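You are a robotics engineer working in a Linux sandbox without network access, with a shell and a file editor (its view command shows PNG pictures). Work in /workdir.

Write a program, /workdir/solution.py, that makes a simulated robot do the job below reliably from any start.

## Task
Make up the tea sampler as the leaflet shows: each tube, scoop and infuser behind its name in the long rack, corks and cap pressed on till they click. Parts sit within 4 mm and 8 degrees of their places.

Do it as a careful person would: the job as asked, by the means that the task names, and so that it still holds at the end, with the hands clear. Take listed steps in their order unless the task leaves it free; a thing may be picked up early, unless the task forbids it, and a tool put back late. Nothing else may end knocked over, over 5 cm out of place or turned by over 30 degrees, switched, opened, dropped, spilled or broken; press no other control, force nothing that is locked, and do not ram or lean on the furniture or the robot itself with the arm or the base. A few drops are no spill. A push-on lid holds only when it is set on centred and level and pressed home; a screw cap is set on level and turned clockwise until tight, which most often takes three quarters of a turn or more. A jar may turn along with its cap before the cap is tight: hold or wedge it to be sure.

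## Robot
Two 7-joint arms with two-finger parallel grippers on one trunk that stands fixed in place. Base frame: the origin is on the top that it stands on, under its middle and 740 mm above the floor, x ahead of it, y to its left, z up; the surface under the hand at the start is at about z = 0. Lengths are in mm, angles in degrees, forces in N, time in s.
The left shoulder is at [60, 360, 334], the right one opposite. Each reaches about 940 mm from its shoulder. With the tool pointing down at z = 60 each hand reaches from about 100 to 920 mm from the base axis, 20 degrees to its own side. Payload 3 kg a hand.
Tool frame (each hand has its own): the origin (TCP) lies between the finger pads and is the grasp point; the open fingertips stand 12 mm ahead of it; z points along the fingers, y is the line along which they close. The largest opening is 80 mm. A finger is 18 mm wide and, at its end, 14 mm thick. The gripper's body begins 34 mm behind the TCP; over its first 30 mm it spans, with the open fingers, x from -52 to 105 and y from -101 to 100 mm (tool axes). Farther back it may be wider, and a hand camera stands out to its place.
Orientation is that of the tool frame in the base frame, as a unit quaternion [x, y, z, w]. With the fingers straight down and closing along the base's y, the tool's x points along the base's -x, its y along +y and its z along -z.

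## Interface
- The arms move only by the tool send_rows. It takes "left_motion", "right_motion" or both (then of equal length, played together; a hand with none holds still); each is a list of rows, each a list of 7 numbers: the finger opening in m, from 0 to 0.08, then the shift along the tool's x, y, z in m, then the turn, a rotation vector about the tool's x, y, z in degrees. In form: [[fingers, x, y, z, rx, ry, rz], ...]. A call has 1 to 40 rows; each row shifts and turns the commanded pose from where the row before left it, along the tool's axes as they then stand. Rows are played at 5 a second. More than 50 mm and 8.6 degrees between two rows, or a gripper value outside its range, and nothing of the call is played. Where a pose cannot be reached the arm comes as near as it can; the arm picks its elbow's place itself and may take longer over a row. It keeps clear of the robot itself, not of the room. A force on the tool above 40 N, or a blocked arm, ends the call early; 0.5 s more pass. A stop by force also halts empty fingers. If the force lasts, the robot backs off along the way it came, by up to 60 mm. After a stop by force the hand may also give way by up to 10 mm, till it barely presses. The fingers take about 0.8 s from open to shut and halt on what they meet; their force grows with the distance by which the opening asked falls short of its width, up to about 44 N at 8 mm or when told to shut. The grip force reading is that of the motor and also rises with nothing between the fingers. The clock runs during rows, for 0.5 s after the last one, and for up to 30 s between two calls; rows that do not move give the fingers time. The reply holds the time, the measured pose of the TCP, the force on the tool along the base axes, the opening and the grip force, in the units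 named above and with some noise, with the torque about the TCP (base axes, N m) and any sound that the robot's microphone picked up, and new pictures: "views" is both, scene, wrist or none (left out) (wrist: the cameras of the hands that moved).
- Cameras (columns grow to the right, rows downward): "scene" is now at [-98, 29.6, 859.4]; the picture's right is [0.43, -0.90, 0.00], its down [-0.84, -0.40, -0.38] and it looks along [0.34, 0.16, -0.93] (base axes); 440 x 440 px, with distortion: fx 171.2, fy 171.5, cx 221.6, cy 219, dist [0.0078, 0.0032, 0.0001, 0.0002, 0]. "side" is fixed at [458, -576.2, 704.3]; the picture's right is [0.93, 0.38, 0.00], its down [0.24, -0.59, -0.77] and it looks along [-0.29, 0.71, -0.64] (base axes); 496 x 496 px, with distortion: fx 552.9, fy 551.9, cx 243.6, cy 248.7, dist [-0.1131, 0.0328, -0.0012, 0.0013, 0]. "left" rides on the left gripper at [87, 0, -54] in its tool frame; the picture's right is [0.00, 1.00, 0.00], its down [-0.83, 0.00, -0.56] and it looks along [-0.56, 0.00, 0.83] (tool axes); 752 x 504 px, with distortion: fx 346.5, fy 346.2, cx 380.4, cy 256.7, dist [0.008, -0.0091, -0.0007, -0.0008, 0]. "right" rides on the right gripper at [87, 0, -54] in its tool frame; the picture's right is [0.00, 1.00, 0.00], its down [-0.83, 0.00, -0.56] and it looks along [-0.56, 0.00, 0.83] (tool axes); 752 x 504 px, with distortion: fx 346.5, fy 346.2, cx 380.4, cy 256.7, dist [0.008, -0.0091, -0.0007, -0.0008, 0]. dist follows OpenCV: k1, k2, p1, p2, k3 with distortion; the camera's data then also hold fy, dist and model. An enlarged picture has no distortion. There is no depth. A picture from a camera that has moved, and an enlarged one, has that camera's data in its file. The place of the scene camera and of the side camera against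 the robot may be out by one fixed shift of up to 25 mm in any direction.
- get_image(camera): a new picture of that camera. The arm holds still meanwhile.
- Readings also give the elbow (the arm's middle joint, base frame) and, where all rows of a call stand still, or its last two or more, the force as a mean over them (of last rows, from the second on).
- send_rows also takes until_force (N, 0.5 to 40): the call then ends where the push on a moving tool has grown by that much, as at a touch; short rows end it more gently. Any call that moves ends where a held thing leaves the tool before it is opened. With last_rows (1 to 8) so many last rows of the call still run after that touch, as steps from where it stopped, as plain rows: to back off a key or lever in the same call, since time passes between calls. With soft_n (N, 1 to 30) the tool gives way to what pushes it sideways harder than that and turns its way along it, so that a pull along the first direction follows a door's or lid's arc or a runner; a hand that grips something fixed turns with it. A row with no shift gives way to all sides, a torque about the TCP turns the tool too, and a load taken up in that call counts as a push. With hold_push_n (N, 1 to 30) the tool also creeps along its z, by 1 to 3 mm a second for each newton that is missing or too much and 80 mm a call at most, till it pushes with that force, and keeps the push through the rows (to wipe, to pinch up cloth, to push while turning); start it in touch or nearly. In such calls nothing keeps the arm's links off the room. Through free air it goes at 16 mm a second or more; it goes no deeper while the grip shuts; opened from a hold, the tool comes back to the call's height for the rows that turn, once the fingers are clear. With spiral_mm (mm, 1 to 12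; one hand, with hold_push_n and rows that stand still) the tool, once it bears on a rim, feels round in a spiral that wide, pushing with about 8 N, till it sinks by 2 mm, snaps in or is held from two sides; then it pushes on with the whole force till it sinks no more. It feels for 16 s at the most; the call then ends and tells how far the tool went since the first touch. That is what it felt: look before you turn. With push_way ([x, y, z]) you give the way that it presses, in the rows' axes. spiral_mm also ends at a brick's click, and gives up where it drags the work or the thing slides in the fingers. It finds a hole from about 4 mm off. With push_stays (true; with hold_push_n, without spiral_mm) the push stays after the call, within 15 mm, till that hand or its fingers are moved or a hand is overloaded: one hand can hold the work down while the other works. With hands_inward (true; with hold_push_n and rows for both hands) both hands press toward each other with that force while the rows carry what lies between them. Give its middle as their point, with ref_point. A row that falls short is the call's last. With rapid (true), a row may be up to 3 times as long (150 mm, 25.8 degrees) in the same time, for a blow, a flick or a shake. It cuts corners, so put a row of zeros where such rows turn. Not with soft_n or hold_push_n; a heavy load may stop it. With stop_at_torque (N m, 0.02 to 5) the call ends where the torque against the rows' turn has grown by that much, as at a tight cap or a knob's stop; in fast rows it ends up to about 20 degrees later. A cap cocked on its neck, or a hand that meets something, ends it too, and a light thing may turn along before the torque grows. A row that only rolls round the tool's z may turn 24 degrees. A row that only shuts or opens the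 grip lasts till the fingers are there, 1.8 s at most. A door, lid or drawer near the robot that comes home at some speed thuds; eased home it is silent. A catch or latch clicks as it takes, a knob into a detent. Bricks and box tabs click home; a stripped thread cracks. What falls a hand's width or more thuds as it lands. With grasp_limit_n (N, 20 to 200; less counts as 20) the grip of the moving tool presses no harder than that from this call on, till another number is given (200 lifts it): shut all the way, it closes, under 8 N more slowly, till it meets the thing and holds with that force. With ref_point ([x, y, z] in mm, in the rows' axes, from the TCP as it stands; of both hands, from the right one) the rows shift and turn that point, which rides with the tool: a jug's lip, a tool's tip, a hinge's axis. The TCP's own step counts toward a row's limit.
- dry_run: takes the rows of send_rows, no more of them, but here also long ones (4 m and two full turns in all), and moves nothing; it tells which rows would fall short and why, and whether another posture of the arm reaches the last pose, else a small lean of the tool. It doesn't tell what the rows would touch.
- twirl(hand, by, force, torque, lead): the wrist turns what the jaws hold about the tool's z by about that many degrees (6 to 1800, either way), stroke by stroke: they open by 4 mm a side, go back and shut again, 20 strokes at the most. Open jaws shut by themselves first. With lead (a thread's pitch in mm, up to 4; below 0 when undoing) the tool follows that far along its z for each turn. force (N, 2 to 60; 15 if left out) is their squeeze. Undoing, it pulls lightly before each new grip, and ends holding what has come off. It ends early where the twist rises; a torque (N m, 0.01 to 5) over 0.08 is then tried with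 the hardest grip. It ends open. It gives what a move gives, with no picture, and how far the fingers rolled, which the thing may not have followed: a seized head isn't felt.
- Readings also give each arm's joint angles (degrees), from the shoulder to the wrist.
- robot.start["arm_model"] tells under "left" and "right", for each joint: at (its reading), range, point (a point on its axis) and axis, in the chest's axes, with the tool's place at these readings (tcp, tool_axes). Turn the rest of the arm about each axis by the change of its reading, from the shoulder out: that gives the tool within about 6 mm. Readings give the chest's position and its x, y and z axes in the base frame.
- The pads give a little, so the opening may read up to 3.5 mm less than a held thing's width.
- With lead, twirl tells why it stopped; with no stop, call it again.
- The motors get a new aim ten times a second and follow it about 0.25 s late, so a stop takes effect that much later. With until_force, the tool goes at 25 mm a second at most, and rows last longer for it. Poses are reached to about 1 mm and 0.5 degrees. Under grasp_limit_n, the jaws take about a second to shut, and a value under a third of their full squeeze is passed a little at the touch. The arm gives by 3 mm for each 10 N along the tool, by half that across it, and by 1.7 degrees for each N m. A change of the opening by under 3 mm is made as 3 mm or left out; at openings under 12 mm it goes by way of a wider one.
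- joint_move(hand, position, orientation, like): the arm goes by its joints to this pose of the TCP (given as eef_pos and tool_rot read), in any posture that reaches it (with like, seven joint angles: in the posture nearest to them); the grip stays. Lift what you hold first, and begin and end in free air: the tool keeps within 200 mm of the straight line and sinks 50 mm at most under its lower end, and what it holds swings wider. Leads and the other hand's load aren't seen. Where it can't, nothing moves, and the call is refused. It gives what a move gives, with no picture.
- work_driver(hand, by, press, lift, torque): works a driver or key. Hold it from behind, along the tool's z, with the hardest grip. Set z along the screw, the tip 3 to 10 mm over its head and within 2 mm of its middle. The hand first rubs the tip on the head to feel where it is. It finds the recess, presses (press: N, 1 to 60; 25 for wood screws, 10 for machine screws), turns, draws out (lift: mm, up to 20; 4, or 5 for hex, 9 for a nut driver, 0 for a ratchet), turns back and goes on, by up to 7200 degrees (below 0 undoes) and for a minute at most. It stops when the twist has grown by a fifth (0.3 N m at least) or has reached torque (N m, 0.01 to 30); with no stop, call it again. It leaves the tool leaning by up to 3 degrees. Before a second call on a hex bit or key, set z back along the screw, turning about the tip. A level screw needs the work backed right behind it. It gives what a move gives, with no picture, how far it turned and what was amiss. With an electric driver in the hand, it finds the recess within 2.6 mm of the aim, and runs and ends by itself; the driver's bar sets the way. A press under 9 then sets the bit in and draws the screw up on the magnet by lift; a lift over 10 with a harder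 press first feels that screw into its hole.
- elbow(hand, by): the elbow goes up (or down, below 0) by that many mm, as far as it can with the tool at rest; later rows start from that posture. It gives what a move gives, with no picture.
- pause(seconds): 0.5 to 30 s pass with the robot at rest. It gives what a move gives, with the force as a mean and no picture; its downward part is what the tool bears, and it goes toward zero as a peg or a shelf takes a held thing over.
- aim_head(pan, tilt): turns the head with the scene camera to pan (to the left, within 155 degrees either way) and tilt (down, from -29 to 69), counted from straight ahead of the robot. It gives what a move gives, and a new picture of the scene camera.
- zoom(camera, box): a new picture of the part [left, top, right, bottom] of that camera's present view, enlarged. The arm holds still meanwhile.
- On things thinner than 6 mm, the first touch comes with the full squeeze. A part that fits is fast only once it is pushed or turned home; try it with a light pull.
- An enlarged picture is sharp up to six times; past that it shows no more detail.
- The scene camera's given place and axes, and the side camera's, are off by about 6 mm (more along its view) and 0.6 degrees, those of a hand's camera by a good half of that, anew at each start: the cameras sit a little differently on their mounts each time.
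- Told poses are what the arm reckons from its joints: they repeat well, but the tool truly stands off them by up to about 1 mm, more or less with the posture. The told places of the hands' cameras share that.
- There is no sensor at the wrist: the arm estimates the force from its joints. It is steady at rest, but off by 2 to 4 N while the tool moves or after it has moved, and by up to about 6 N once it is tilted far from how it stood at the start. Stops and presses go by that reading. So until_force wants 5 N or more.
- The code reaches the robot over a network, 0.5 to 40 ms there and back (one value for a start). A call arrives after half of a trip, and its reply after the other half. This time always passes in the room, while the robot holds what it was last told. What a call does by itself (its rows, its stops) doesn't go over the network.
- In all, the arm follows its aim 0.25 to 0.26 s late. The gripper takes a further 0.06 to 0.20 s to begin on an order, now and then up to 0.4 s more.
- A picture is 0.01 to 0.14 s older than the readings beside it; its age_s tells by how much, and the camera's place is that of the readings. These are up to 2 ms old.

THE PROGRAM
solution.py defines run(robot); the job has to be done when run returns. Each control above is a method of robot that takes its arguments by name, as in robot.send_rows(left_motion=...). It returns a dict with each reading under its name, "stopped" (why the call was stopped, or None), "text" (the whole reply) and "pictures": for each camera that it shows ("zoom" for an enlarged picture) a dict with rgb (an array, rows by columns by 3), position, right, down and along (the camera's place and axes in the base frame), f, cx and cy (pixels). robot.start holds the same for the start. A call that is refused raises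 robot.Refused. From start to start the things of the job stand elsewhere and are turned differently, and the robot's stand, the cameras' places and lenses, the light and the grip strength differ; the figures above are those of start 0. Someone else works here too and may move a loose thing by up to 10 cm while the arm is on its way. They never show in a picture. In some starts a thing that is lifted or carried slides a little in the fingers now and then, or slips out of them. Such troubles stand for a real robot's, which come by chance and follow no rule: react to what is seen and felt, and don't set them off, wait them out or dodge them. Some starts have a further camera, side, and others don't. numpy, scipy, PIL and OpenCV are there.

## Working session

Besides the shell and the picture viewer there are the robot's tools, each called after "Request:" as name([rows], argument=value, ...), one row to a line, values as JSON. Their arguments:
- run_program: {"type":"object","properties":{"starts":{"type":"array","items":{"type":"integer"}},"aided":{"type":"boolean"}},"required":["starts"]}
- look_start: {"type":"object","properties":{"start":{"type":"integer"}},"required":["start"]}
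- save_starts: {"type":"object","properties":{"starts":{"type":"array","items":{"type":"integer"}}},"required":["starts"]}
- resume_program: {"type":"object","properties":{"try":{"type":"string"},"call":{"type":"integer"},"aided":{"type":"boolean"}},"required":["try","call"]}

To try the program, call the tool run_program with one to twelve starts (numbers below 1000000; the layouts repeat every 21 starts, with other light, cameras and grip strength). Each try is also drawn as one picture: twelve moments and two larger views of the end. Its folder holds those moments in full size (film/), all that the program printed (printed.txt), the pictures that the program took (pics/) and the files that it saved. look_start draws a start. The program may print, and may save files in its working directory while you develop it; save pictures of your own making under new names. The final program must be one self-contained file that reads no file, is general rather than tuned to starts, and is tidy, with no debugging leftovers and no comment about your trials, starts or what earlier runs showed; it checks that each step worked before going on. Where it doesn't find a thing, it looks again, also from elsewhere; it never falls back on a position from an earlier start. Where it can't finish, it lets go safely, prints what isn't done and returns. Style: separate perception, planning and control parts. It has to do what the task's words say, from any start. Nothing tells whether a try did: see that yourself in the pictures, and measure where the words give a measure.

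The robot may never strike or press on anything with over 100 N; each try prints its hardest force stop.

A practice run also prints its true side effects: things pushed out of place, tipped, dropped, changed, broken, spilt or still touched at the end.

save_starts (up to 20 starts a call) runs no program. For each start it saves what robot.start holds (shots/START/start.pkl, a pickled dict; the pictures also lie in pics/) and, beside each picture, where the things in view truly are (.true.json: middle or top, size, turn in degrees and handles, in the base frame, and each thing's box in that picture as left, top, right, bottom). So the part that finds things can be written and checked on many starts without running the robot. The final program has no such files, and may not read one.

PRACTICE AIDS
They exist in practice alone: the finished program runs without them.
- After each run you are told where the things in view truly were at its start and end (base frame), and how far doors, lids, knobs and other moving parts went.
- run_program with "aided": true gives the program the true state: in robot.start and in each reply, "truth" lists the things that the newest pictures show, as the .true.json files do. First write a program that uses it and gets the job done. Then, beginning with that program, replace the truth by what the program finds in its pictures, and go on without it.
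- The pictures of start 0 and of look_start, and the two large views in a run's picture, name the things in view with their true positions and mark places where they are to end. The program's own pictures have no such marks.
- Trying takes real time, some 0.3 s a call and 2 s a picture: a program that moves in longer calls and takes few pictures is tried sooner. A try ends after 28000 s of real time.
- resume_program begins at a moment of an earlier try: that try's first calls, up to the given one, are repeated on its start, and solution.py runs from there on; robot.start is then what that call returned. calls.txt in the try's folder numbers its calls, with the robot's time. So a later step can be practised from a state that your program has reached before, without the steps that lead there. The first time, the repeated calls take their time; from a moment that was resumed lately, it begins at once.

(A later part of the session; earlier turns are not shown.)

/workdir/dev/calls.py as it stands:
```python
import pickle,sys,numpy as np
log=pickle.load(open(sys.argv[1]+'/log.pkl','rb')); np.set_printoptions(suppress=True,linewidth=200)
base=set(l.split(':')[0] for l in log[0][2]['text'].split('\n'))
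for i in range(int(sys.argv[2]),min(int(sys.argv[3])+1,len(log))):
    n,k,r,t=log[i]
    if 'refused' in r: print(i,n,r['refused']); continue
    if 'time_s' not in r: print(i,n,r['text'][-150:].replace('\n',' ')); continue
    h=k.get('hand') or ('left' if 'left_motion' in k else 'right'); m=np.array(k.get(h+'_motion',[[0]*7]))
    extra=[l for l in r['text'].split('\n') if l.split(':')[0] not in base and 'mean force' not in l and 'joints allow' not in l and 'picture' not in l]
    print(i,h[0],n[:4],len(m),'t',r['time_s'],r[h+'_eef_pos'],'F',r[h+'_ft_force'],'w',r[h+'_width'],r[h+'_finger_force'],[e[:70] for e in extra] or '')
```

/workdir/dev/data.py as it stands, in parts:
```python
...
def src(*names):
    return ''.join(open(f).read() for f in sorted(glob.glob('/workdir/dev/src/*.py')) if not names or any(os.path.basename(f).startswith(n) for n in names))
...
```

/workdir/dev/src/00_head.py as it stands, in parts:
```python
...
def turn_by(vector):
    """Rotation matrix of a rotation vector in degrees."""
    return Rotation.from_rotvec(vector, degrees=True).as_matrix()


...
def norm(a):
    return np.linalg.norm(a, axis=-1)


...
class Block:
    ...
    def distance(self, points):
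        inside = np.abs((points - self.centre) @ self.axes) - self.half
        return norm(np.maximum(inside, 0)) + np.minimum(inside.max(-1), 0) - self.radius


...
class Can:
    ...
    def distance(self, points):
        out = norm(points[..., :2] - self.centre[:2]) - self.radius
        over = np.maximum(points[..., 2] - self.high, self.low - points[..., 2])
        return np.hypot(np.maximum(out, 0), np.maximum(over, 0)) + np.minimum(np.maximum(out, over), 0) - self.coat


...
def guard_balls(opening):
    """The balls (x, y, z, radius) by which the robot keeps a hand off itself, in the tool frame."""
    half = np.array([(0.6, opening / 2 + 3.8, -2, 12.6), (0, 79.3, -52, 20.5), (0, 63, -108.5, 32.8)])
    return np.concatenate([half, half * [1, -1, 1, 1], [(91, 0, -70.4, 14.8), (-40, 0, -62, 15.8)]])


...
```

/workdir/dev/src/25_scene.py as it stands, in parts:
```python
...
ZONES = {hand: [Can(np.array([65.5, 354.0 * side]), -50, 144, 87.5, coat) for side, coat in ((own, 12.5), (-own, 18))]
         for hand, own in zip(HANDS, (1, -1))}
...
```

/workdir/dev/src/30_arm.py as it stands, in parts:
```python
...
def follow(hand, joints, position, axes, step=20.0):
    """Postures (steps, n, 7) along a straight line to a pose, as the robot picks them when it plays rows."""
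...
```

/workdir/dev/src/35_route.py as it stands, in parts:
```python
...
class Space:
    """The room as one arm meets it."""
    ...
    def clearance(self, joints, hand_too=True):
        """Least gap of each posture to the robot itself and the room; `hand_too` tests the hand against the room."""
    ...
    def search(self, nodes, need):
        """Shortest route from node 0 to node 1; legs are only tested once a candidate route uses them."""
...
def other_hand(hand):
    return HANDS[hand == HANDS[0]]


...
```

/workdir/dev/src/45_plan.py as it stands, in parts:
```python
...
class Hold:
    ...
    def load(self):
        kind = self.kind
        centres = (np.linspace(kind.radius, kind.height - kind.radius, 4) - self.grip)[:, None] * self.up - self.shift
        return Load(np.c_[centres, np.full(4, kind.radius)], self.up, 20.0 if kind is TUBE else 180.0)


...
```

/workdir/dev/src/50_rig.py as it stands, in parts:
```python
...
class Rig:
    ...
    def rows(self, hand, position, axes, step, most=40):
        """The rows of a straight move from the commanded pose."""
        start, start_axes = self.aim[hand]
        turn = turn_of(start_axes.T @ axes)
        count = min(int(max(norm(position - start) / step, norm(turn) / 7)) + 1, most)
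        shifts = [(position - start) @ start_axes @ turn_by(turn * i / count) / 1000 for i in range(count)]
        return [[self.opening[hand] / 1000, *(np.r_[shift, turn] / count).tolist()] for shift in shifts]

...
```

```bash
cd /workdir && cat dev/src/30_arm.py dev/src/35_route.py dev/src/40_reach.py
```

```text
# ======================================================================== planning: the arms

# The left arm is the mirror image of the right one. Joint angles are the robot's readings.
SHOULDER = np.array([60.0, -360.0, 334.0])
MIRROR = {"left": np.array([1.0, -1.0, 1.0]), "right": np.ones(3)}
UPPER_ARM, FOREARM, ELBOW_OFFSET, WRIST_OFFSET, WRIST_TO_TCP = 316.0, 384.0, 82.5, 88.0, 207.0
LINKS = [(0, 0, 0), (0, 0, -1), (0, UPPER_ARM, 1), (ELBOW_OFFSET, 0, 1),
         (-ELBOW_OFFSET, FOREARM, -1), (0, 0, 1), (WRIST_OFFSET, 0, 1)]  # offset, length, quarter twists
JOINT_SIGN = np.array([1, 1, 1, -1, 1, -1, 1])
JOINT_ZERO = np.array([0, 0, 0, 0, 0, 180, 0])
JOINT_LOW = np.array([-164.0, -99, -164, 6, -164, -33, -209])
JOINT_HIGH = np.array([164.0, 99, 164, 174, 164, 179, 119])

# Balls (link, x, y, z, radius) that cover an arm; link 7 is the tool.
BALLS = np.array(
    [(0, 0, 0, -170, 56), (0, 0, 0, -130, 56), (0, 0, -20, -85, 56), (0, 0, -50, -45, 56), (0, 0, -74, 0, 66),
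     (0, 0, -30, 0, 56), (1, 0, 0, 30, 56), (1, 0, 0, 74, 66), (1, 0, -45, 50, 56), (1, 0, -85, 20, 56),
     (1, 0, -130, 0, 56), (1, 0, -170, 0, 56), (2, 0, 0, -100, 56), (2, 15, 10, -65, 56), (2, 50, 35, -30, 55),
     (2, 82, 56, 0, 56), (2, 82, 20, 0, 56), (3, 0, 0, 20, 56), (3, 0, 0, 56, 56), (3, -45, 35, 35, 55),
     (3, -75, 70, 8, 56), (3, -82, 105, 0, 56), (4, 0, 0, -225, 56), (4, 0, 15, -195, 52), (4, 0, 55, -165, 38),
     (4, 0, 78, -130, 32), (4, 0, 88, -95, 32), (4, 0, 92, -60, 35), (4, 0, 82, 0, 50), (4, 0, 35, 0, 50),
     (5, 0, 0, 8, 50), (5, 45, 10, 3, 50), (5, 88, -10, 0, 46), (5, 88, 38, 0, 46), (6, 0, 0, 68, 46)]
    + [(7, 0, y, z, 27) for y in (-80, -40, 0, 40, 80) for z in (-56, -88)]
    + [(7, 0, -70, -122, 24), (7, 0, 70, -122, 24), (7, -36, 0, -60, 26), (7, 90, 0, -58, 22), (7, 55, 0, -78, 14),
       (7, 0, -50, -20, 16), (7, 0, 50, -20, 16), (7, 0, -47, 3, 11), (7, 0, 47, 3, 11)], float)
BALL_LINK = BALLS[:, 0].astype(int)
ON_TOOL = BALL_LINK == 7
SELF_PAIRS = np.array([(i, j) for i, a in enumerate(BALL_LINK) for j, b in enumerate(BALL_LINK)
                       if (a <= 1 and b >= 4 and j > 23) or (a in (2, 3) and b == 7) or (a == 4 and b == 7)]).T


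def link_frames(hand, joints):
    """Frames (..., 8, 4, 4) of the seven links and the tool."""
    q = np.radians(np.asarray(joints, float) * JOINT_SIGN + JOINT_ZERO)
    frame = np.broadcast_to(np.eye(4), q.shape[:-1] + (4, 4)).copy()
    frame[..., :3, 3] = SHOULDER
    frames = []
    for i, (offset, length, sa) in enumerate(LINKS):
        ca, c, s = 1 - abs(sa), np.cos(q[..., i]), np.sin(q[..., i])
        step = np.zeros_like(frame)
        step[..., 0, 0], step[..., 0, 1] = c, -s
        step[..., 1, 0], step[..., 1, 1] = s * ca, c * ca
        step[..., 2, 0], step[..., 2, 1] = s * sa, c * sa
        step[..., 1:3, 2] = -sa, ca
        step[..., 3] = offset, -sa * length, ca * length, 1
        frame = frame @ step
        frames.append(frame)
    to_tool = np.diag([-1.0, -MIRROR[hand][1], 1.0, 1.0])
    to_tool[2, 3] = WRIST_TO_TCP
    frames = np.stack(frames + [frame @ to_tool], -3)
    frames[..., :3, :] *= MIRROR[hand][:, None]
    return frames


def tool_pose(hand, joints):
    frame = link_frames(hand, joints)[..., 7, :, :]
    return frame[..., :3, 3], frame[..., :3, :3]


def ball_centres(frames):
    own = frames[..., BALL_LINK, :3, :]
    return (own[..., :3] @ BALLS[:, 1:4, None])[..., 0] + own[..., 3]


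def postures(hand, position, axes, step=4.0):
    """All postures within the joint ranges that give this tool pose, by steps of the last joint."""
    flip = MIRROR[hand]
    position, axes = position * flip, axes * flip[:, None] * flip
    q7 = np.radians(np.arange(JOINT_LOW[6] + 1, JOINT_HIGH[6], step))
    x6 = np.outer(-np.cos(q7), axes[:, 0]) + np.outer(np.sin(q7), axes[:, 1])
    z6 = np.cross(axes[:, 2], x6)
    span = SHOULDER - (position - WRIST_TO_TCP * axes[:, 2] - WRIST_OFFSET * x6)
    d = norm(span)
    back = span / d[:, None]
    upper, fore = np.hypot(UPPER_ARM, ELBOW_OFFSET), np.hypot(FOREARM, ELBOW_OFFSET)
    e1 = z6 - dot(back, z6)[:, None] * back
    with np.errstate(invalid="ignore", divide="ignore"):
        at_shoulder = np.arccos((d * d + upper ** 2 - fore ** 2) / (2 * d * upper)) + np.arctan(ELBOW_OFFSET / UPPER_ARM)
        at_wrist = np.arccos((d * d + fore ** 2 - upper ** 2) / (2 * d * fore)) + np.arctan(ELBOW_OFFSET / FOREARM)
        swivel = np.arccos(-dot(back, z6) / np.tan(at_wrist) / norm(e1))[:, None]
        e1 = e1 / norm(e1)[:, None]
    a, b = at_shoulder[:, None], at_wrist[:, None]
    found = []
    for side in (1, -1):
        out = np.cos(swivel) * e1 + side * np.sin(swivel) * np.cross(back, e1)
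        z5 = -np.cos(b) * back - np.sin(b) * out
        z3, x3 = -np.cos(a) * back + np.sin(a) * out, -np.sin(a) * back - np.cos(a) * out
        z4, x5 = np.cross(x3, z3), np.cross(z5, z6)
        q5 = np.arctan2(-dot(x5, z4), dot(x5, np.cross(z5, z4)))
        q6 = (1.5 * np.pi - np.arctan2(dot(x6, z5), dot(x6, x5))) % (2 * np.pi) - np.pi / 2
        for facing in (1, -1):
            q1 = np.arctan2(facing * z3[:, 1], facing * z3[:, 0])
            q2 = facing * np.arccos(np.clip(z3[:, 2], -1, 1))
            z2 = np.stack([-np.sin(q1), np.cos(q1), 0 * q1], -1)
            q3 = np.arctan2(dot(x3, z2), dot(x3, np.cross(z2, z3)))
            found.append(np.stack([q1, q2, q3, at_shoulder + at_wrist, q5, q6, q7], -1))
    found = np.degrees(np.concatenate(found))
    return found[joint_margin(found) >= 0]


def joint_margin(joints):
    return np.minimum(joints - JOINT_LOW, JOINT_HIGH - joints).min(-1)


def jacobian(hand, frames):
    """Tool speed (m, rad) for each radian of a joint."""
    axis = frames[..., :7, :3, 2] * (JOINT_SIGN * MIRROR[hand][1])[:, None]
    lever = (frames[..., 7:, :3, 3] - frames[..., :7, :3, 3]) / 1000
    return np.concatenate([np.cross(axis, lever), axis], -1).swapaxes(-1, -2)


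def least_step(jac, error):
    gram = jac @ jac.swapaxes(-1, -2) + 1e-5 * np.eye(jac.shape[-2])
    return np.degrees(jac.swapaxes(-1, -2) @ np.linalg.solve(gram, error[..., None]))[..., 0]


def follow(hand, joints, position, axes, step=20.0):
    """Postures (steps, n, 7) along a straight line to a pose, as the robot picks them when it plays rows."""
    joints = np.atleast_2d(joints).astype(float)
    start, start_axes = tool_pose(hand, joints[0])
    turn = turn_of(axes @ start_axes.T)
    count = int(max(norm(position - start) / step, norm(turn) / 6)) + 1
    path = []
    for t in np.linspace(0, 1, count + 1)[1:]:
        aim, aim_axes = start + t * (position - start), turn_by(t * turn) @ start_axes
        for _ in range(2):
            frames = link_frames(hand, joints)
            twist = np.cross(frames[:, 7, :3, :3].swapaxes(1, 2), aim_axes.T).sum(1) / 2
            error = np.concatenate([(aim - frames[:, 7, :3, 3]) / 1000, twist], -1)
            joints = joints + least_step(jacobian(hand, frames), error)
        path.append(joints)


# ======================================================================== planning: postures and routes

@dataclass
class Load:
    """What a hand carries: balls (x, y, z, radius) and its upward axis in the tool frame, and the tilt it bears."""
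    balls: np.ndarray
    axis: np.ndarray
    tilt: float


class Space:
    """The room as one arm meets it."""
    WRIST_SLACK = 22.0  # the balls of forearm and hand overlap before the real links touch

    def __init__(self, hand, other_joints, blocks, load=None):
        self.hand, self.load = hand, load
        self.blocks = blocks
        self.other = ball_centres(link_frames(other_hand(hand), other_joints))

    def clearance(self, joints, hand_too=True):
        """Least gap of each posture to the robot itself and the room; `hand_too` tests the hand against the room."""
        joints = np.atleast_2d(joints)
        frames = link_frames(self.hand, joints)
        centres, radius = ball_centres(frames), BALLS[:, 4]
        i, j = SELF_PAIRS
        slack = self.WRIST_SLACK * (BALL_LINK[i] == 4)
        gap = (norm(centres[:, i] - centres[:, j]) - radius[i] - radius[j] + slack).min(1)
        moving = BALL_LINK >= 2
        centres, radius, on_tool = centres[:, moving], radius[moving], ON_TOOL[moving]
        if self.load and hand_too:
            carried = self.load.balls[:, :3] @ frames[:, 7, :3, :3].swapaxes(1, 2) + frames[:, 7:, :3, 3]
            centres, radius = np.concatenate([centres, carried], 1), np.r_[radius, self.load.balls[:, 3]]
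        squares = dot(centres, centres)[..., None] + dot(self.other, self.other) - 2 * centres @ self.other.T
        gap = np.minimum(gap, (np.sqrt(np.maximum(squares, 0)) - radius[:, None] - BALLS[:, 4]).min((1, 2)) - 8)
        if not hand_too:
            centres, radius = centres[:, ~on_tool], radius[~on_tool]
        for block in [*ROBOT_BLOCKS, *ZONES[self.hand], BEHIND_MAST, *self.blocks]:
            gap = np.minimum(gap, (block.distance(centres) - radius).min(1))
        return gap

    def comfort(self, path, hand_too=True):
        """For paths (steps, n, 7): 1 far from joint stops, singular postures and obstacles, 0 or less if unusable."""
        flat = path.reshape(-1, 7)
        jac = jacobian(self.hand, link_frames(self.hand, flat)) * np.array([1, 1, 1, 0.3, 0.3, 0.3])[:, None]
        agility = np.sqrt(np.maximum(np.linalg.eigvalsh(jac @ jac.swapaxes(1, 2))[:, 0], 0))
        marks = np.minimum.reduce([(joint_margin(flat) - 1) / 14, (agility - 0.012) / 0.05,
                                   (self.clearance(flat, hand_too) - 5) / 35])
        return np.minimum(marks, 1).reshape(path.shape[:-1]).min(0)

    def tilt(self, joints):
        return np.degrees(np.arccos(np.clip((tool_pose(self.hand, joints)[1] @ self.load.axis)[..., 2], -1, 1)))

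    def levelled(self, joints):
        """The nearest posture that holds the load upright."""
        for _ in range(6):
            frames = link_frames(self.hand, joints)
            twist = np.cross(frames[7, :3, :3] @ self.load.axis, UP)
            joints = joints + least_step(jacobian(self.hand, frames)[3:5], twist[:2])
            joints = np.clip(joints, JOINT_LOW + 3, JOINT_HIGH - 3)
        return joints

    def leg(self, a, b, need, depth=3):
        """Postures that lead from a to b by straight joint moves, or None. `need(joints)` is the gap to keep."""
        line = np.linspace(a, b, int(np.abs(b - a).max() / 2.5) + 3)
        frames = link_frames(self.hand, line)
        tcp, elbow = frames[:, 7, :3, 3], frames[:, 3, :3, 3]
        tipped = self.load and self.tilt(line).max() > self.load.tilt
        swings = (norm(tcp - np.linspace(tcp[0], tcp[-1], len(tcp))).max() > 130
                  or tcp[:, 2].min() < min(tcp[0, 2], tcp[-1, 2]) - 35
                  or elbow[0, 2] - elbow[-1, 2] > 50)  # the robot would choose a posture with a higher elbow
        if not tipped and not swings:
            return [b] if (self.clearance(line) >= need(line)).all() else None
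        if depth == 0:
            return None
        middle = self.levelled((a + b) / 2) if tipped else (a + b) / 2
        first = self.leg(a, middle, need, depth - 1)
        second = first and self.leg(middle, b, need, depth - 1)
        return second and first + second

    def route(self, start, goal, rng, detour=False, gap=25.0):
        """Postures that lead from start to goal with a gap to everything, or None. A `detour` is not the direct way."""
        ends = np.array([start, goal])
        end_gaps = self.clearance(ends) - 3

        def need(line):
            away = np.abs(line[:, None] - ends).max(-1)
            return np.minimum((end_gaps + 0.5 * np.maximum(away - 6, 0)).min(1), gap)

        found = None if detour else self.leg(start, goal, need)
        for count in (150, 600, 1500):
            found = found or self.search(np.concatenate([ends, self.stopovers(ends, count, gap, rng)]), need)
        return found

    def stopovers(self, ends, count, gap, rng):
        """Free postures scattered around the line between two postures, and close around each."""
        t = np.clip(rng.uniform(-0.3, 1.3, (3 * count, 1)), 0, 1)
        spread = rng.uniform(5, 25 + count / 15, (3 * count, 1))
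        joints = ends[0] + t * (ends[1] - ends[0]) + spread * rng.normal(size=(3 * count, 7))
        joints = np.clip(joints, JOINT_LOW + 4, JOINT_HIGH - 4)
        if self.load:
            joints = np.array([self.levelled(q) for q in joints])
            joints = joints[self.tilt(joints) < self.load.tilt / 2]
        return joints[self.clearance(joints) > gap + 5][:count]

    def search(self, nodes, need):
        """Shortest route from node 0 to node 1; legs are only tested once a candidate route uses them."""
        length = norm((nodes[:, None] - nodes) * [1.2, 1.2, 1, 1, 0.6, 0.6, 0.3])
        cost, legs = 20 + length * (1 + length / 200), {(0, 1): None}
        for _ in range(120):
            total, before = dijkstra(cost, indices=0, return_predecessors=True)
            if total[1] > 1e5:
                return None
            chain = [1]
            while chain[0] != 0:
                chain.insert(0, before[chain[0]])
            steps = list(zip(chain, chain[1:]))
            for a, b in steps:
                if (a, b) not in legs:
                    legs[a, b] = self.leg(nodes[a], nodes[b], need)
                if legs[a, b] is None:
                    cost[a, b] = cost[b, a] = 1e6
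            if all(legs[step] for step in steps):
                return [q for step in steps for q in legs[step]]
        return None


def other_hand(hand):
    return HANDS[hand == HANDS[0]]


def joint_distance(a, b):
    return norm((a - b) * [1.2, 1.2, 1, 1, 0.7, 0.7, 0.4])


def vantages(space, start, target, distance, slant, yaw):
    """Postures whose camera looks at the target from about that far, `slant` off the vertical, facing about `yaw`."""
    found = []
    for swing in (0, -25, 25, -50, 50, -80, 80, -120, 120, 180):
        for further in (0, 60):
            axes = tool_axes(yaw + swing, slant - CAMERA_SLANT)
            position = target - axes @ (CAMERA_AXES[:, 2] * (distance + further) + CAMERA_PLACE)
            options = postures(space.hand, position, axes, step=8.0)
            if len(options):
                comfort = space.comfort(options[None])
                marks = np.minimum(comfort, 0.7) - joint_distance(options, start) / 500 - abs(swing) / 100 - further / 200
                best = np.argmax(np.where(comfort > 0.3, marks, -np.inf))
                if comfort[best] > 0.3:
                    found.append((marks[best], options[best]))
    return [joints for _, joints in sorted(found, key=lambda pair: -pair[0])]
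```

```bash
cd /workdir && cat runs/026_start111/printed.txt | tail -12; grep -n -B32 -A6 "proud .* False" runs/026_start111/notes.txt | cut -c1-130 | grep -v route | tail -130
```

```text
SETBACK cork rose 588 test drop
SETBACK cork chamomile 689 test drop
SETBACK cork lavender 777 test drop
SETBACK cork cinnamon 1158 the cork lies otherwise
Not done: the cork at the lavender hole has not been heard to click
114-269 see cinnamon [-0.8 -0.2  0.1] 0.89
115-270 CARRY cork [141. 256.   0.] to None ('left', -55, False, (4, 3)) -75.0 84.0 0.55 1.0 1.0
117-272 see cork [-0.3  0.4  0.1] 0.98
118-275 see cork [0.4 0.3 0.9] 1.0
119-275 lie 0.96 0 0
120-279 grip 25.8 [-0.3 -0.4 -0.3] [-2.69 -2.18  0.37] 27.1
122-290 feel (0.0, 0.0) [-0.1 -0.4 -0.3] [-0.4  3.9  1.8]
123-293 see cork [-0.4 -0.7  0.7] 0.98
124-294 CARRY cork [391. 172.   0.] to mint ('right', 0, False, (0, 0)) 45.0 -129.0 1.0 1.0 1.0
127-301 see cork [ 0.  -0.5  0. ] 1.0
128-304 see cork [-0.7 -0.3  0.4] 0.89
129-304 lie 0.94 0 0
130-308 grip 25.9 [-0.1 -0.4 -0.2] [-0.12  0.71  2.57] 27.1
132-315 see mint [ 0.1 -0.5  0. ] 0.91
133-315 TILT 17
134-317 feel (0.0, 0.0) [0.5 0.3 4.9] [ 0.2 -0.6  3.9]
135-318 press 4 [1.6 2.6 4.5] [-0.6 -0.5 23.8] None
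136-319 press 6 [1.5 1.4 4.4] [ 0.2  1.1 25.8] None
137-325 press 4 [ 0.8  0.8 -0.2] [-0.5  0.3 10.8] None
138-326 press 6 [ 0.7  0.6 -0.3] [-0.6  0.4 15.2] None
139-327 press 8 [-0.4  0.6 -0.5] [ 0.1  0.8 17.6] None
140-328 press 9 [-0.2  0.8 -0.6] [ 0.   0.7 19.9] None
141-329 press 10 [ 0.6  0.6 -0.5] [-0.4  0.9 24.2] None
142-330 press 12 [ 0.3  0.6 -0.5] [-0.3  0.9 26.4] None
143-331 press 14 [ 0.3  0.7 -0.6] [-0.6  0.7 30.8] None
144-332 press 15 [ 0.5  0.6 -0.7] [-0.8  0.7 32.8] None
145-333 press 16 [ 0.4  0.6 -0.8] [-0.7  0.5 37.4] None
146:334 proud 5.5 False
147-336 RESEAT ('right', 0, False, (0, 0)) -51.0 0.98
149-342 regrip 28.1 [0.3 0.1 3.6] [-0.36  1.34  1.26]
150-343 press 4 [0.2 1.2 0.6] [ 0.3  2.  10.7] None
151-344 press 6 [0.3 0.7 0.1] [-0.4  2.8 14.1] None
152-345 press 8 [-0.1  0.9  0. ] [-0.3  2.4 16.2] None
--
272-521 stopper cap [ 184. -203.] 0 0.68 0.98
273-521 stopper cork [367. -17.] 180 0.68 0.66
274-521 stopper cork [ 169. -350.] 0 0.65 0.98
275-521 stopper cork [ 229. -458.] 90 0.43 0.36
276-521 stopper cork [ 472. -200.] 0 0.42 1.0
277-521 again 19 [([150.0, -29.0, 14.0], 0), ([386.0, -64.0, 14.0], 0), ([184.0, -204.0, 13.0], 0), ([368.0, -16.0, 14.0], 180), (
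278-521 CARRY cork [368. -16.  27.] to None ('right', -155, True, (0, 0)) -135.0 180.0 0.5 0.88 1.0
280-523 see cork [ 1.3 -3.  -0. ] 0.35
281-526 see cork [-1.3 -0.3 -0.3] 0.68
282-526 lie 0.4 180 0
283-530 grip 25.8 [ 0.5 -0.   1. ] [-0.99 -0.84  2.19] 26.8
285-541 feel (0.0, 0.0) [0.1 0.4 1.4] [-0.5  0.1  0.9]
286-544 see cork [ 0.6 -3.3  0. ] 0.52
287-545 CARRY cork [411.  33.  13.] to lavender ('right', 60, True, (0, 0)) 0.0 -60.0 0.57 1.0 0.52
289-549 see cork [ 0.6 -3.4 -0. ] 0.65
290-552 see cork [-0.6 -3.2  0. ] 0.58
291-552 lie 0.82 90 92
292-556 grip 25.9 [ 0.5 -0.3  0. ] [1.44 1.02 3.9 ] 26.5
294-562 see lavender [0. 0. 0.] 0.0
295-566 see lavender [-0.1  0.2 -1.1] 0.98
296-568 feel (0.0, 0.0) [ 0.2  0.1 10.4] [-0.8 -2.1  2.1]
297-571 feel (-1.7, 0.0) [ 1.6 -1.6  5.8] [-1.7 -2.1  3.1]
298-572 press 4 [ 1.  -0.2  2.7] [-0.8 -3.2 27.4] None
299-578 press 4 [ 0.5  0.1 -0.3] [-0.9 -1.6 15.4] None
300-579 press 6 [ 0.1  0.  -0.5] [-0.5 -1.1 22.6] None
301-580 press 8 [ 0.   0.1 -0.4] [-0.5 -1.4 26.5] None
302-581 press 9 [-0.3  0.1 -0.5] [-0.2 -1.6 29.6] None
303-582 press 10 [-0.2  0.3 -0.7] [-0.9 -1.5 37.2] None
304:583 proud 6.7 False
305-585 RESEAT ('left', 0, False, (0, 0)) -60.0 1.0
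308-597 regrip 25.9 [-0.1  0.2  3.7] [-1.    1.19 -0.16]
309-598 press 4 [ 0.5 -2.1  3.2] [-2.5  2.  22.5] None
310-599 press 6 [ 0.6 -1.5  2.3] [ 0.5  1.  25.9] None
311-605 press 4 [ 0.1 -0.8 -0.3] [-2.   1.1 10.3] None
312-606 press 6 [ 0.6 -0.8 -0.7] [-1.7  2.1 16.9] None
313-607 press 8 [-0.2 -0.6 -0.8] [-1.4  1.8 18.6] None
314-608 press 9 [-0.3  1.5 -7.5] [0.6 1.  5.3] None
315:609 proud 0.5 False
316-611 CARRY cork [150. -29.   0.] to marigold ('left', 0, False, (0, 0)) 123.0 -81.0 1.0 1.0 1.0
318-613 see cork [0.4 0.3 0. ] 0.92
319-616 see cork [ 0.5 -0.6  0.3] 0.83
320-616 lie 0.88 0 0
321-620 grip 25.9 [ 0.   0.5 -0.3] [-1.49  1.35  0.07] 26.8
```

```bash
cd /workdir && for r in runs/02[2356]_*; do grep -H "proud .* False" $r/notes.txt; done | cut -c1-100; echo; cat runs/02[2356]_*/notes.txt | grep -c "proud .* True"
```

```text
runs/026_start101/notes.txt:296 proud 1.2 False
runs/026_start111/notes.txt:334 proud 5.5 False
runs/026_start111/notes.txt:583 proud 6.7 False
runs/026_start111/notes.txt:609 proud 0.5 False
runs/026_start84/notes.txt:462 proud 1.0 False
runs/026_start88/notes.txt:394 proud 5.9 False
runs/026_start91/notes.txt:309 proud 5.6 False
runs/026_start91/notes.txt:368 proud 0.9 False
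runs/026_start98/notes.txt:325 proud 6.1 False

87
```

```bash
cd /workdir && for x in 101:296 84:462 91:368; do s=${x%:*}; c=${x#*:}; echo == $s; grep -B16 -A14 "^$c proud" runs/026_start$s/notes.txt | grep -E "press|proud|RESEAT|regrip|feel|TILT" | cut -c1-100; tail -1 runs/026_start$s/printed.txt; done; python3 dev/calls.py runs/026_start111 606 610
```

```text
== 101
279 TILT 17
281 feel (0.0, 0.0) [-0.2 -0.3  6. ] [0.5 1.  2. ]
282 press 4 [1.2 2.5 5.1] [ 1.6  0.  22. ] None
283 press 6 [-0.2  1.8  4.7] [ 2.2  0.9 21.7] None
284 press 8 [0.3 0.3 3.4] [-0.2  2.  22.3] None
285 press 9 [-0.3 -0.2  1.7] [ 0.8  1.  21. ] None
286 press 10 [-0.   0.4  1.5] [ 0.2 -1.6 24.3] None
287 press 12 [0.4 0.5 1.4] [ 0.  -1.4 26.3] None
293 press 4 [-0.2  0.9 -0.3] [ 0.1  0.2 10.2] None
294 press 6 [ 0.3  1.4 -0.7] [ 1.8 -0.1 12.6] None
295 press 8 [-0.2 -1.2 -7. ] [-1.3  0.   3.7] None
296 proud 1.2 False
298 RESEAT ('right', 0, False, (0, 0)) -51.0 1.0
304 regrip 25.7 [-0.1 -0.6  4. ] [0.81 0.96 1.31]
305 press 4 [0.3 1.3 3.4] [ 0.6 -2.7 17. ] None
306 press 6 [0.2 0.5 2.4] [ 0.3 -1.7 18.4] snap
308 proud 0.0 True
The tea sampler is made up.
== 84
446 TILT 17
448 feel (0.0, 0.0) [-0.2 -0.1  5.5] [-0.5 -0.1  1.3]
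449 press 4 [0.  1.7 5. ] [-0.6 -1.2 19.3] None
450 press 6 [-0.2  1.2  5. ] [-0.2 -0.5 21.2] None
451 press 8 [-0.1  0.7  3.8] [-0.2  0.4 22.4] None
452 press 9 [0.2 0.5 3.4] [-1.  -0.4 23.2] None
453 press 10 [-0.2  0.4  3. ] [-0.2 -0.1 26.2] None
459 press 4 [-0.2  0.9 -0.2] [-0.1  0.5  7.9] None
460 press 6 [ 0.5  0.9 -0.5] [-0.5 -1.1 12.2] None
461 press 8 [-0.1 -0.5 -6.9] [-0.6 -0.6  3.9] None
462 proud 1.0 False
464 RESEAT ('right', 15, False, (0, 0)) -45.0 0.87
470 regrip 25.7 [-0.1  0.1  2.6] [-0.88 -0.72  0.59]
471 press 4 [-0.   1.1  2.1] [-0.6 -1.6 13.8] None
472 press 6 [0.3 0.8 2.1] [-0.9 -0.9 15.2] None
473 press 8 [0.4 0.4 2.1] [-0.3 -0.8 16.9] None
474 press 9 [-0.3  0.2  1. ] [-0.2 -0.9 19.2] snap
476 proud 0.0 True
Not done: scoop to the scoop hole; infuser to the infuser hole; cap to the infuser hole
== 91
334 proud -0.5 True
355 TILT -15
357 feel (0.0, 0.0) [-0.1  0.5  4.3] [0.3 2.3 0.9]
358 press 4 [0.1 2.5 4.3] [-0.8  0.2 24.5] None
359 press 6 [0.3 2.1 3.8] [-0.5  0.9 29.8] None
365 press 4 [-0.2  1.7 -1.5] [1.  3.4 7.9] None
366 press 6 [-0.4 -1.3 -5.9] [ 0.1  1.6 -0.4] None
367 press 8 [-0.4 -0.1 -6.7] [0.7 0.6 2.7] None
368 proud 0.9 False
370 RESEAT ('left', 0, False, (0, 0)) -51.0 0.57
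379 regrip 25.7 [-0.3 -0.2  3.2] [-0.46  1.94  1.63]
380 press 4 [ 0.7 -1.7  1.9] [ 0.1  1.7 22. ] snap
382 proud 0.0 True
The tea sampler is made up.
606 l send 2 t 940.0 [265.2, 37.7, 147.3] F [-1.7, 2.1, 16.9] w 0.0 21.1 
607 l send 2 t 940.9 [264.4, 37.9, 147.2] F [-1.4, 1.8, 18.6] w 0.0 21.1 
608 l send 2 t 941.8 [264.3, 40.0, 140.5] F [0.6, 1.0, 5.3] w 0.0 20.8 
609 l send 1 t 942.5 [264.6, 38.9, 140.5] F [-0.6, 2.3, 1.9] w 0.0 21.1 
610 l send 3 t 943.6 [264.3, 38.6, 174.7] F [0.1, 1.6, -0.7] w 0.0 21.4 
```

```bash
cd /workdir && grep -E "^2[5-9][0-9] " runs/026_start86/notes.txt | grep -v "route" | cut -c1-330 | head -40; cat dev/an53.py
```

```text
251 feel (0.0, 0.0) [ 0.1 -0.4  0. ] [-0.8 -0.8  1.3]
254 see cinnamon [-0.7  0.5  0. ] 0.93
255 CARRY cork [153. 448.   0.] to mint ('left', -45, False, (0, 0)) 72.0 -114.0 0.13 1.0 0.0
257 see cork [-0.2 -0.1  0.2] 1.0
260 see cork [0.  0.  0.8] 1.0
260 lie 1.0 0 0
262 SHORT ["left hand would fall short: row 2, 3, 4 (row 2: the arm would meet the robot's body; short by 8.0 mm and 0.0 degrees; no clear posture reaches the last pose from here; it does with the tool turned by "]
262 SETBACK ('cork', 'mint') out of reach
264 CARRY cork [152. 448.   0.] to mint ('left', -45, False, (0, 0)) 15.0 150.0 0.04 1.0 0.0
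267 see cork [ 0.1 -0.1  0.2] 1.0
270 see cork [ 0.  -0.1  1.1] 1.0
270 lie 1.0 0 0
272 SHORT ["left hand would fall short: row 2, 3, 4 (row 2: the arm would meet the robot's body; short by 8.0 mm and 0.0 degrees; no clear posture reaches the last pose from here; it does with the tool turned by "]
272 SETBACK ('cork', 'mint') out of reach
274 CARRY cork [152. 448.   0.] to mint ('left', -45, False, (0, 0)) 27.0 -114.0 0.04 1.0 0.0
276 see cork [0.2 0.2 0.1] 1.0
279 see cork [-0.2 -0.2  1.1] 0.98
279 lie 0.99 0 0
281 SHORT ["left hand would fall short: row 2, 3, 4 (row 2: the arm would meet the robot's body; short by 8.0 mm and 0.0 degrees; no clear posture reaches the last pose from here; it does with the tool turned by "]
281 SETBACK ('cork', 'mint') out of reach
283 CARRY cork [152. 448.   0.] to mint ('left', -45, False, (0, 0)) 90.0 -114.0 0.04 1.0 0.0
286 see cork [-0.4  0.1  0.1] 1.0
289 see cork [0.3 0.2 0.9] 0.96
289 lie 0.99 0 0
293 grip 25.7 [1.  1.5 2.2] [-1.03  2.85  0.11] 26.8
298 see mint [0.5 0.5 0. ] 0.44
import sys; sys.path.insert(0,'dev')
from data import *
exec(src()); np.set_printoptions(precision=1,suppress=True,linewidth=200)
for run in sorted(glob.glob('runs/0[12]*_start*')):
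    if not os.path.exists(run+'/log.pkl') or int(run[5:8]) in (21,) or int(run[5:8])<15: continue
    log=pickle.load(open(run+'/log.pkl','rb')); last=None
    for i,(n,k,r,t) in enumerate(log):
        if n=='dry_run' and last:
            h=list(k)[0][:-7]; rows=np.array(k[h+'_motion']); p=np.array(last[h+'_eef_pos']); A=Rotation.from_quat(last[h+'_tool_rot']).as_matrix(); q=np.array(last[h+'_joint angles'])
            if min(norm(p[:2]-[63,354]),norm(p[:2]-[63,-354]))>170 and 'fall short' not in r['text']: continue
            out=[]
            for row in rows:
                p=p+A@row[1:4]*1000; A=A@turn_by(row[4:]); q=follow(h,q,p,A)[-1,0]
                z=np.min([zz.distance(ZONE_BALLS[:,:3]@A.T+p)-ZONE_BALLS[:,3] for zz in ZONES[h]],0); sp=Space(h,last[other_hand(h)+'_joint angles'],[])
                out.append((z.min(),z.argmin(),sp.clearance(q,False)[0],z))
            bad='fall short' in r['text']
            if bad or min(o[0] for o in out)<6:
                import re; j=int(re.search(r'\(row (\d+)',r['text']).group(1))-1 if bad else int(np.argmin([o[0] for o in out]))
                print(run[5:],i,'BAD' if bad else 'ok',j,'/',len(rows),out[j][3],'arm',round(out[j][2]),p.round(),q.round() if bad else '')
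        elif 'left_eef_pos' in r: last=r
```

```bash
cd /workdir && cat > dev/an61.py <<'E'
import sys,re; sys.path.insert(0,'dev')
from data import *
exec(src()); np.set_printoptions(precision=1,suppress=True,linewidth=200)
for run in sorted(glob.glob('runs/0[12]*_start*')):
    if not os.path.exists(run+'/log.pkl') or int(run[5:8]) in (21,) or int(run[5:8])<int(sys.argv[1]): continue
    log=pickle.load(open(run+'/log.pkl','rb')); last=None
    for i,(n,k,r,t) in enumerate(log):
        if n=='dry_run' and last:
            h=list(k)[0][:-7]; rows=np.array(k[h+'_motion']); p=np.array(last[h+'_eef_pos']); A=Rotation.from_quat(last[h+'_tool_rot']).as_matrix(); q=np.array(last[h+'_joint angles'])
            if min(norm(p[:2]-[63,354]),norm(p[:2]-[63,-354]))>170 and 'fall short' not in r['text']: continue
            out=[]; B=guard_balls(rows[0,0]*1000)
            for row in rows:
                p=p+A@row[1:4]*1000; A=A@turn_by(row[4:]); q=follow(h,q,p,A)[-1,0]
                z=np.min([zz.distance(B[:,:3]@A.T+p)-B[:,3] for zz in ZONES[h]],0); sp=Space(h,last[other_hand(h)+'_joint angles'],[])
                out.append((z.min(),z.argmin(),sp.clearance(q,False)[0],z,p,q))
            bad='fall short' in r['text']
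            if bad or min(o[0] for o in out)<3:
                j=int(re.search(r'\(row (\d+)',r['text']).group(1))-1 if bad else int(np.argmin([o[0] for o in out]))
                print(run[5:],i,h[0],'BAD' if bad else 'ok',j,'/',len(rows),round(rows[0,0]*1000),out[j][3],'arm',round(out[j][2]),out[j][4].round(),out[j][5].round() if bad else '')
        elif 'left_eef_pos' in r: last=r
E
OMP_NUM_THREADS=1 python3 dev/an61.py 25; python3 - <<'E'
import pickle
log=pickle.load(open('/workdir/runs/026_start86/log.pkl','rb'))
for i in (262,272,281): print(log[i][2]['text'][-420:])
E
```

```text
025_start111 536 r BAD 3 / 11 38 [ 7.7 67.4 97.8 -1.3 47.8 85.6 91.  69.4] arm 18 [ 178. -348.  143.] [ 50. -21. -60. 170. -10.  77.  18.]
025_start111 539 r BAD 3 / 10 38 [-0.3 55.9 90.3 -0.5 55.5 90.  92.  66.4] arm 22 [ 174. -348.  145.] [ 39. -16. -39. 170.  -7.  78.   9.]
025_start111 559 r BAD 1 / 10 38 [  0.7  59.9  93.9  -1.8  53.7  90.1 102.5  62.5] arm 30 [ 170. -347.  156.] [-29. -13.  34. 168.   8.  83.  -5.]
025_start111 579 r BAD 3 / 10 38 [-3.2 48.9 85.8  3.  62.3 94.  91.8 66.3] arm 29 [ 174. -347.  145.] [ 22. -13. -13. 170.  -4.  77.   1.]
025_start96 281 l BAD 3 / 10 38 [ 4.8 60.4 91.8  0.7 51.  86.  84.1 69.5] arm 26 [168. 398. 137.] [  4. -11. -25. 170.  -5.  75.   4.]
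026_start111 717 r ok 3 / 4 38 [ 3.  53.8 78.2  2.6 52.7 77.6  3.2 69.8] arm 40 [ 177. -347.   29.] 
026_start84 793 l ok 3 / 5 0 [ 30.4   2.   43.6  37.1 115.2 118.1  74.8  76.5] arm 45 [211. 344. 111.] 
026_start86 262 l BAD 1 / 4 38 [ 8.4 34.4 60.2 27.2 82.2 92.7  3.2 79.9] arm 32 [152. 448.  43.] [-157.  -25.  117.  169.   48.   59.  -22.]
026_start86 272 l BAD 1 / 4 38 [29.  85.8 93.7  5.4 25.4 52.8  3.5 76.9] arm 31 [152. 447.  42.] [-117.  -41.  116.  169.   47.   58.  -45.]
026_start86 281 l BAD 1 / 4 38 [25.8 79.2 91.6 10.6 40.8 65.6  2.8 81.7] arm 30 [153. 448.  42.] [-128.  -35.  116.  169.   43.   57.  -38.]
left hand would fall short: row 2, 3, 4 (row 2: the arm would meet the robot's body; short by 8.0 mm and 0.0 degrees; no clear posture reaches the last pose from here; it does with the tool turned by [-12.0, -4.0, 7.0] degrees about the base axes)
left hand would fall short: row 2, 3, 4 (row 2: the arm would meet the robot's body; short by 8.0 mm and 0.0 degrees; no clear posture reaches the last pose from here; it does with the tool turned by [-10.0, -3.0, 11.0] degrees about the base axes)
left hand would fall short: row 2, 3, 4 (row 2: the arm would meet the robot's body; short by 8.0 mm and 0.0 degrees; no clear posture reaches the last pose from here; it does with the tool turned by [-9.0, -5.0, 11.0] degrees about the base axes)
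```

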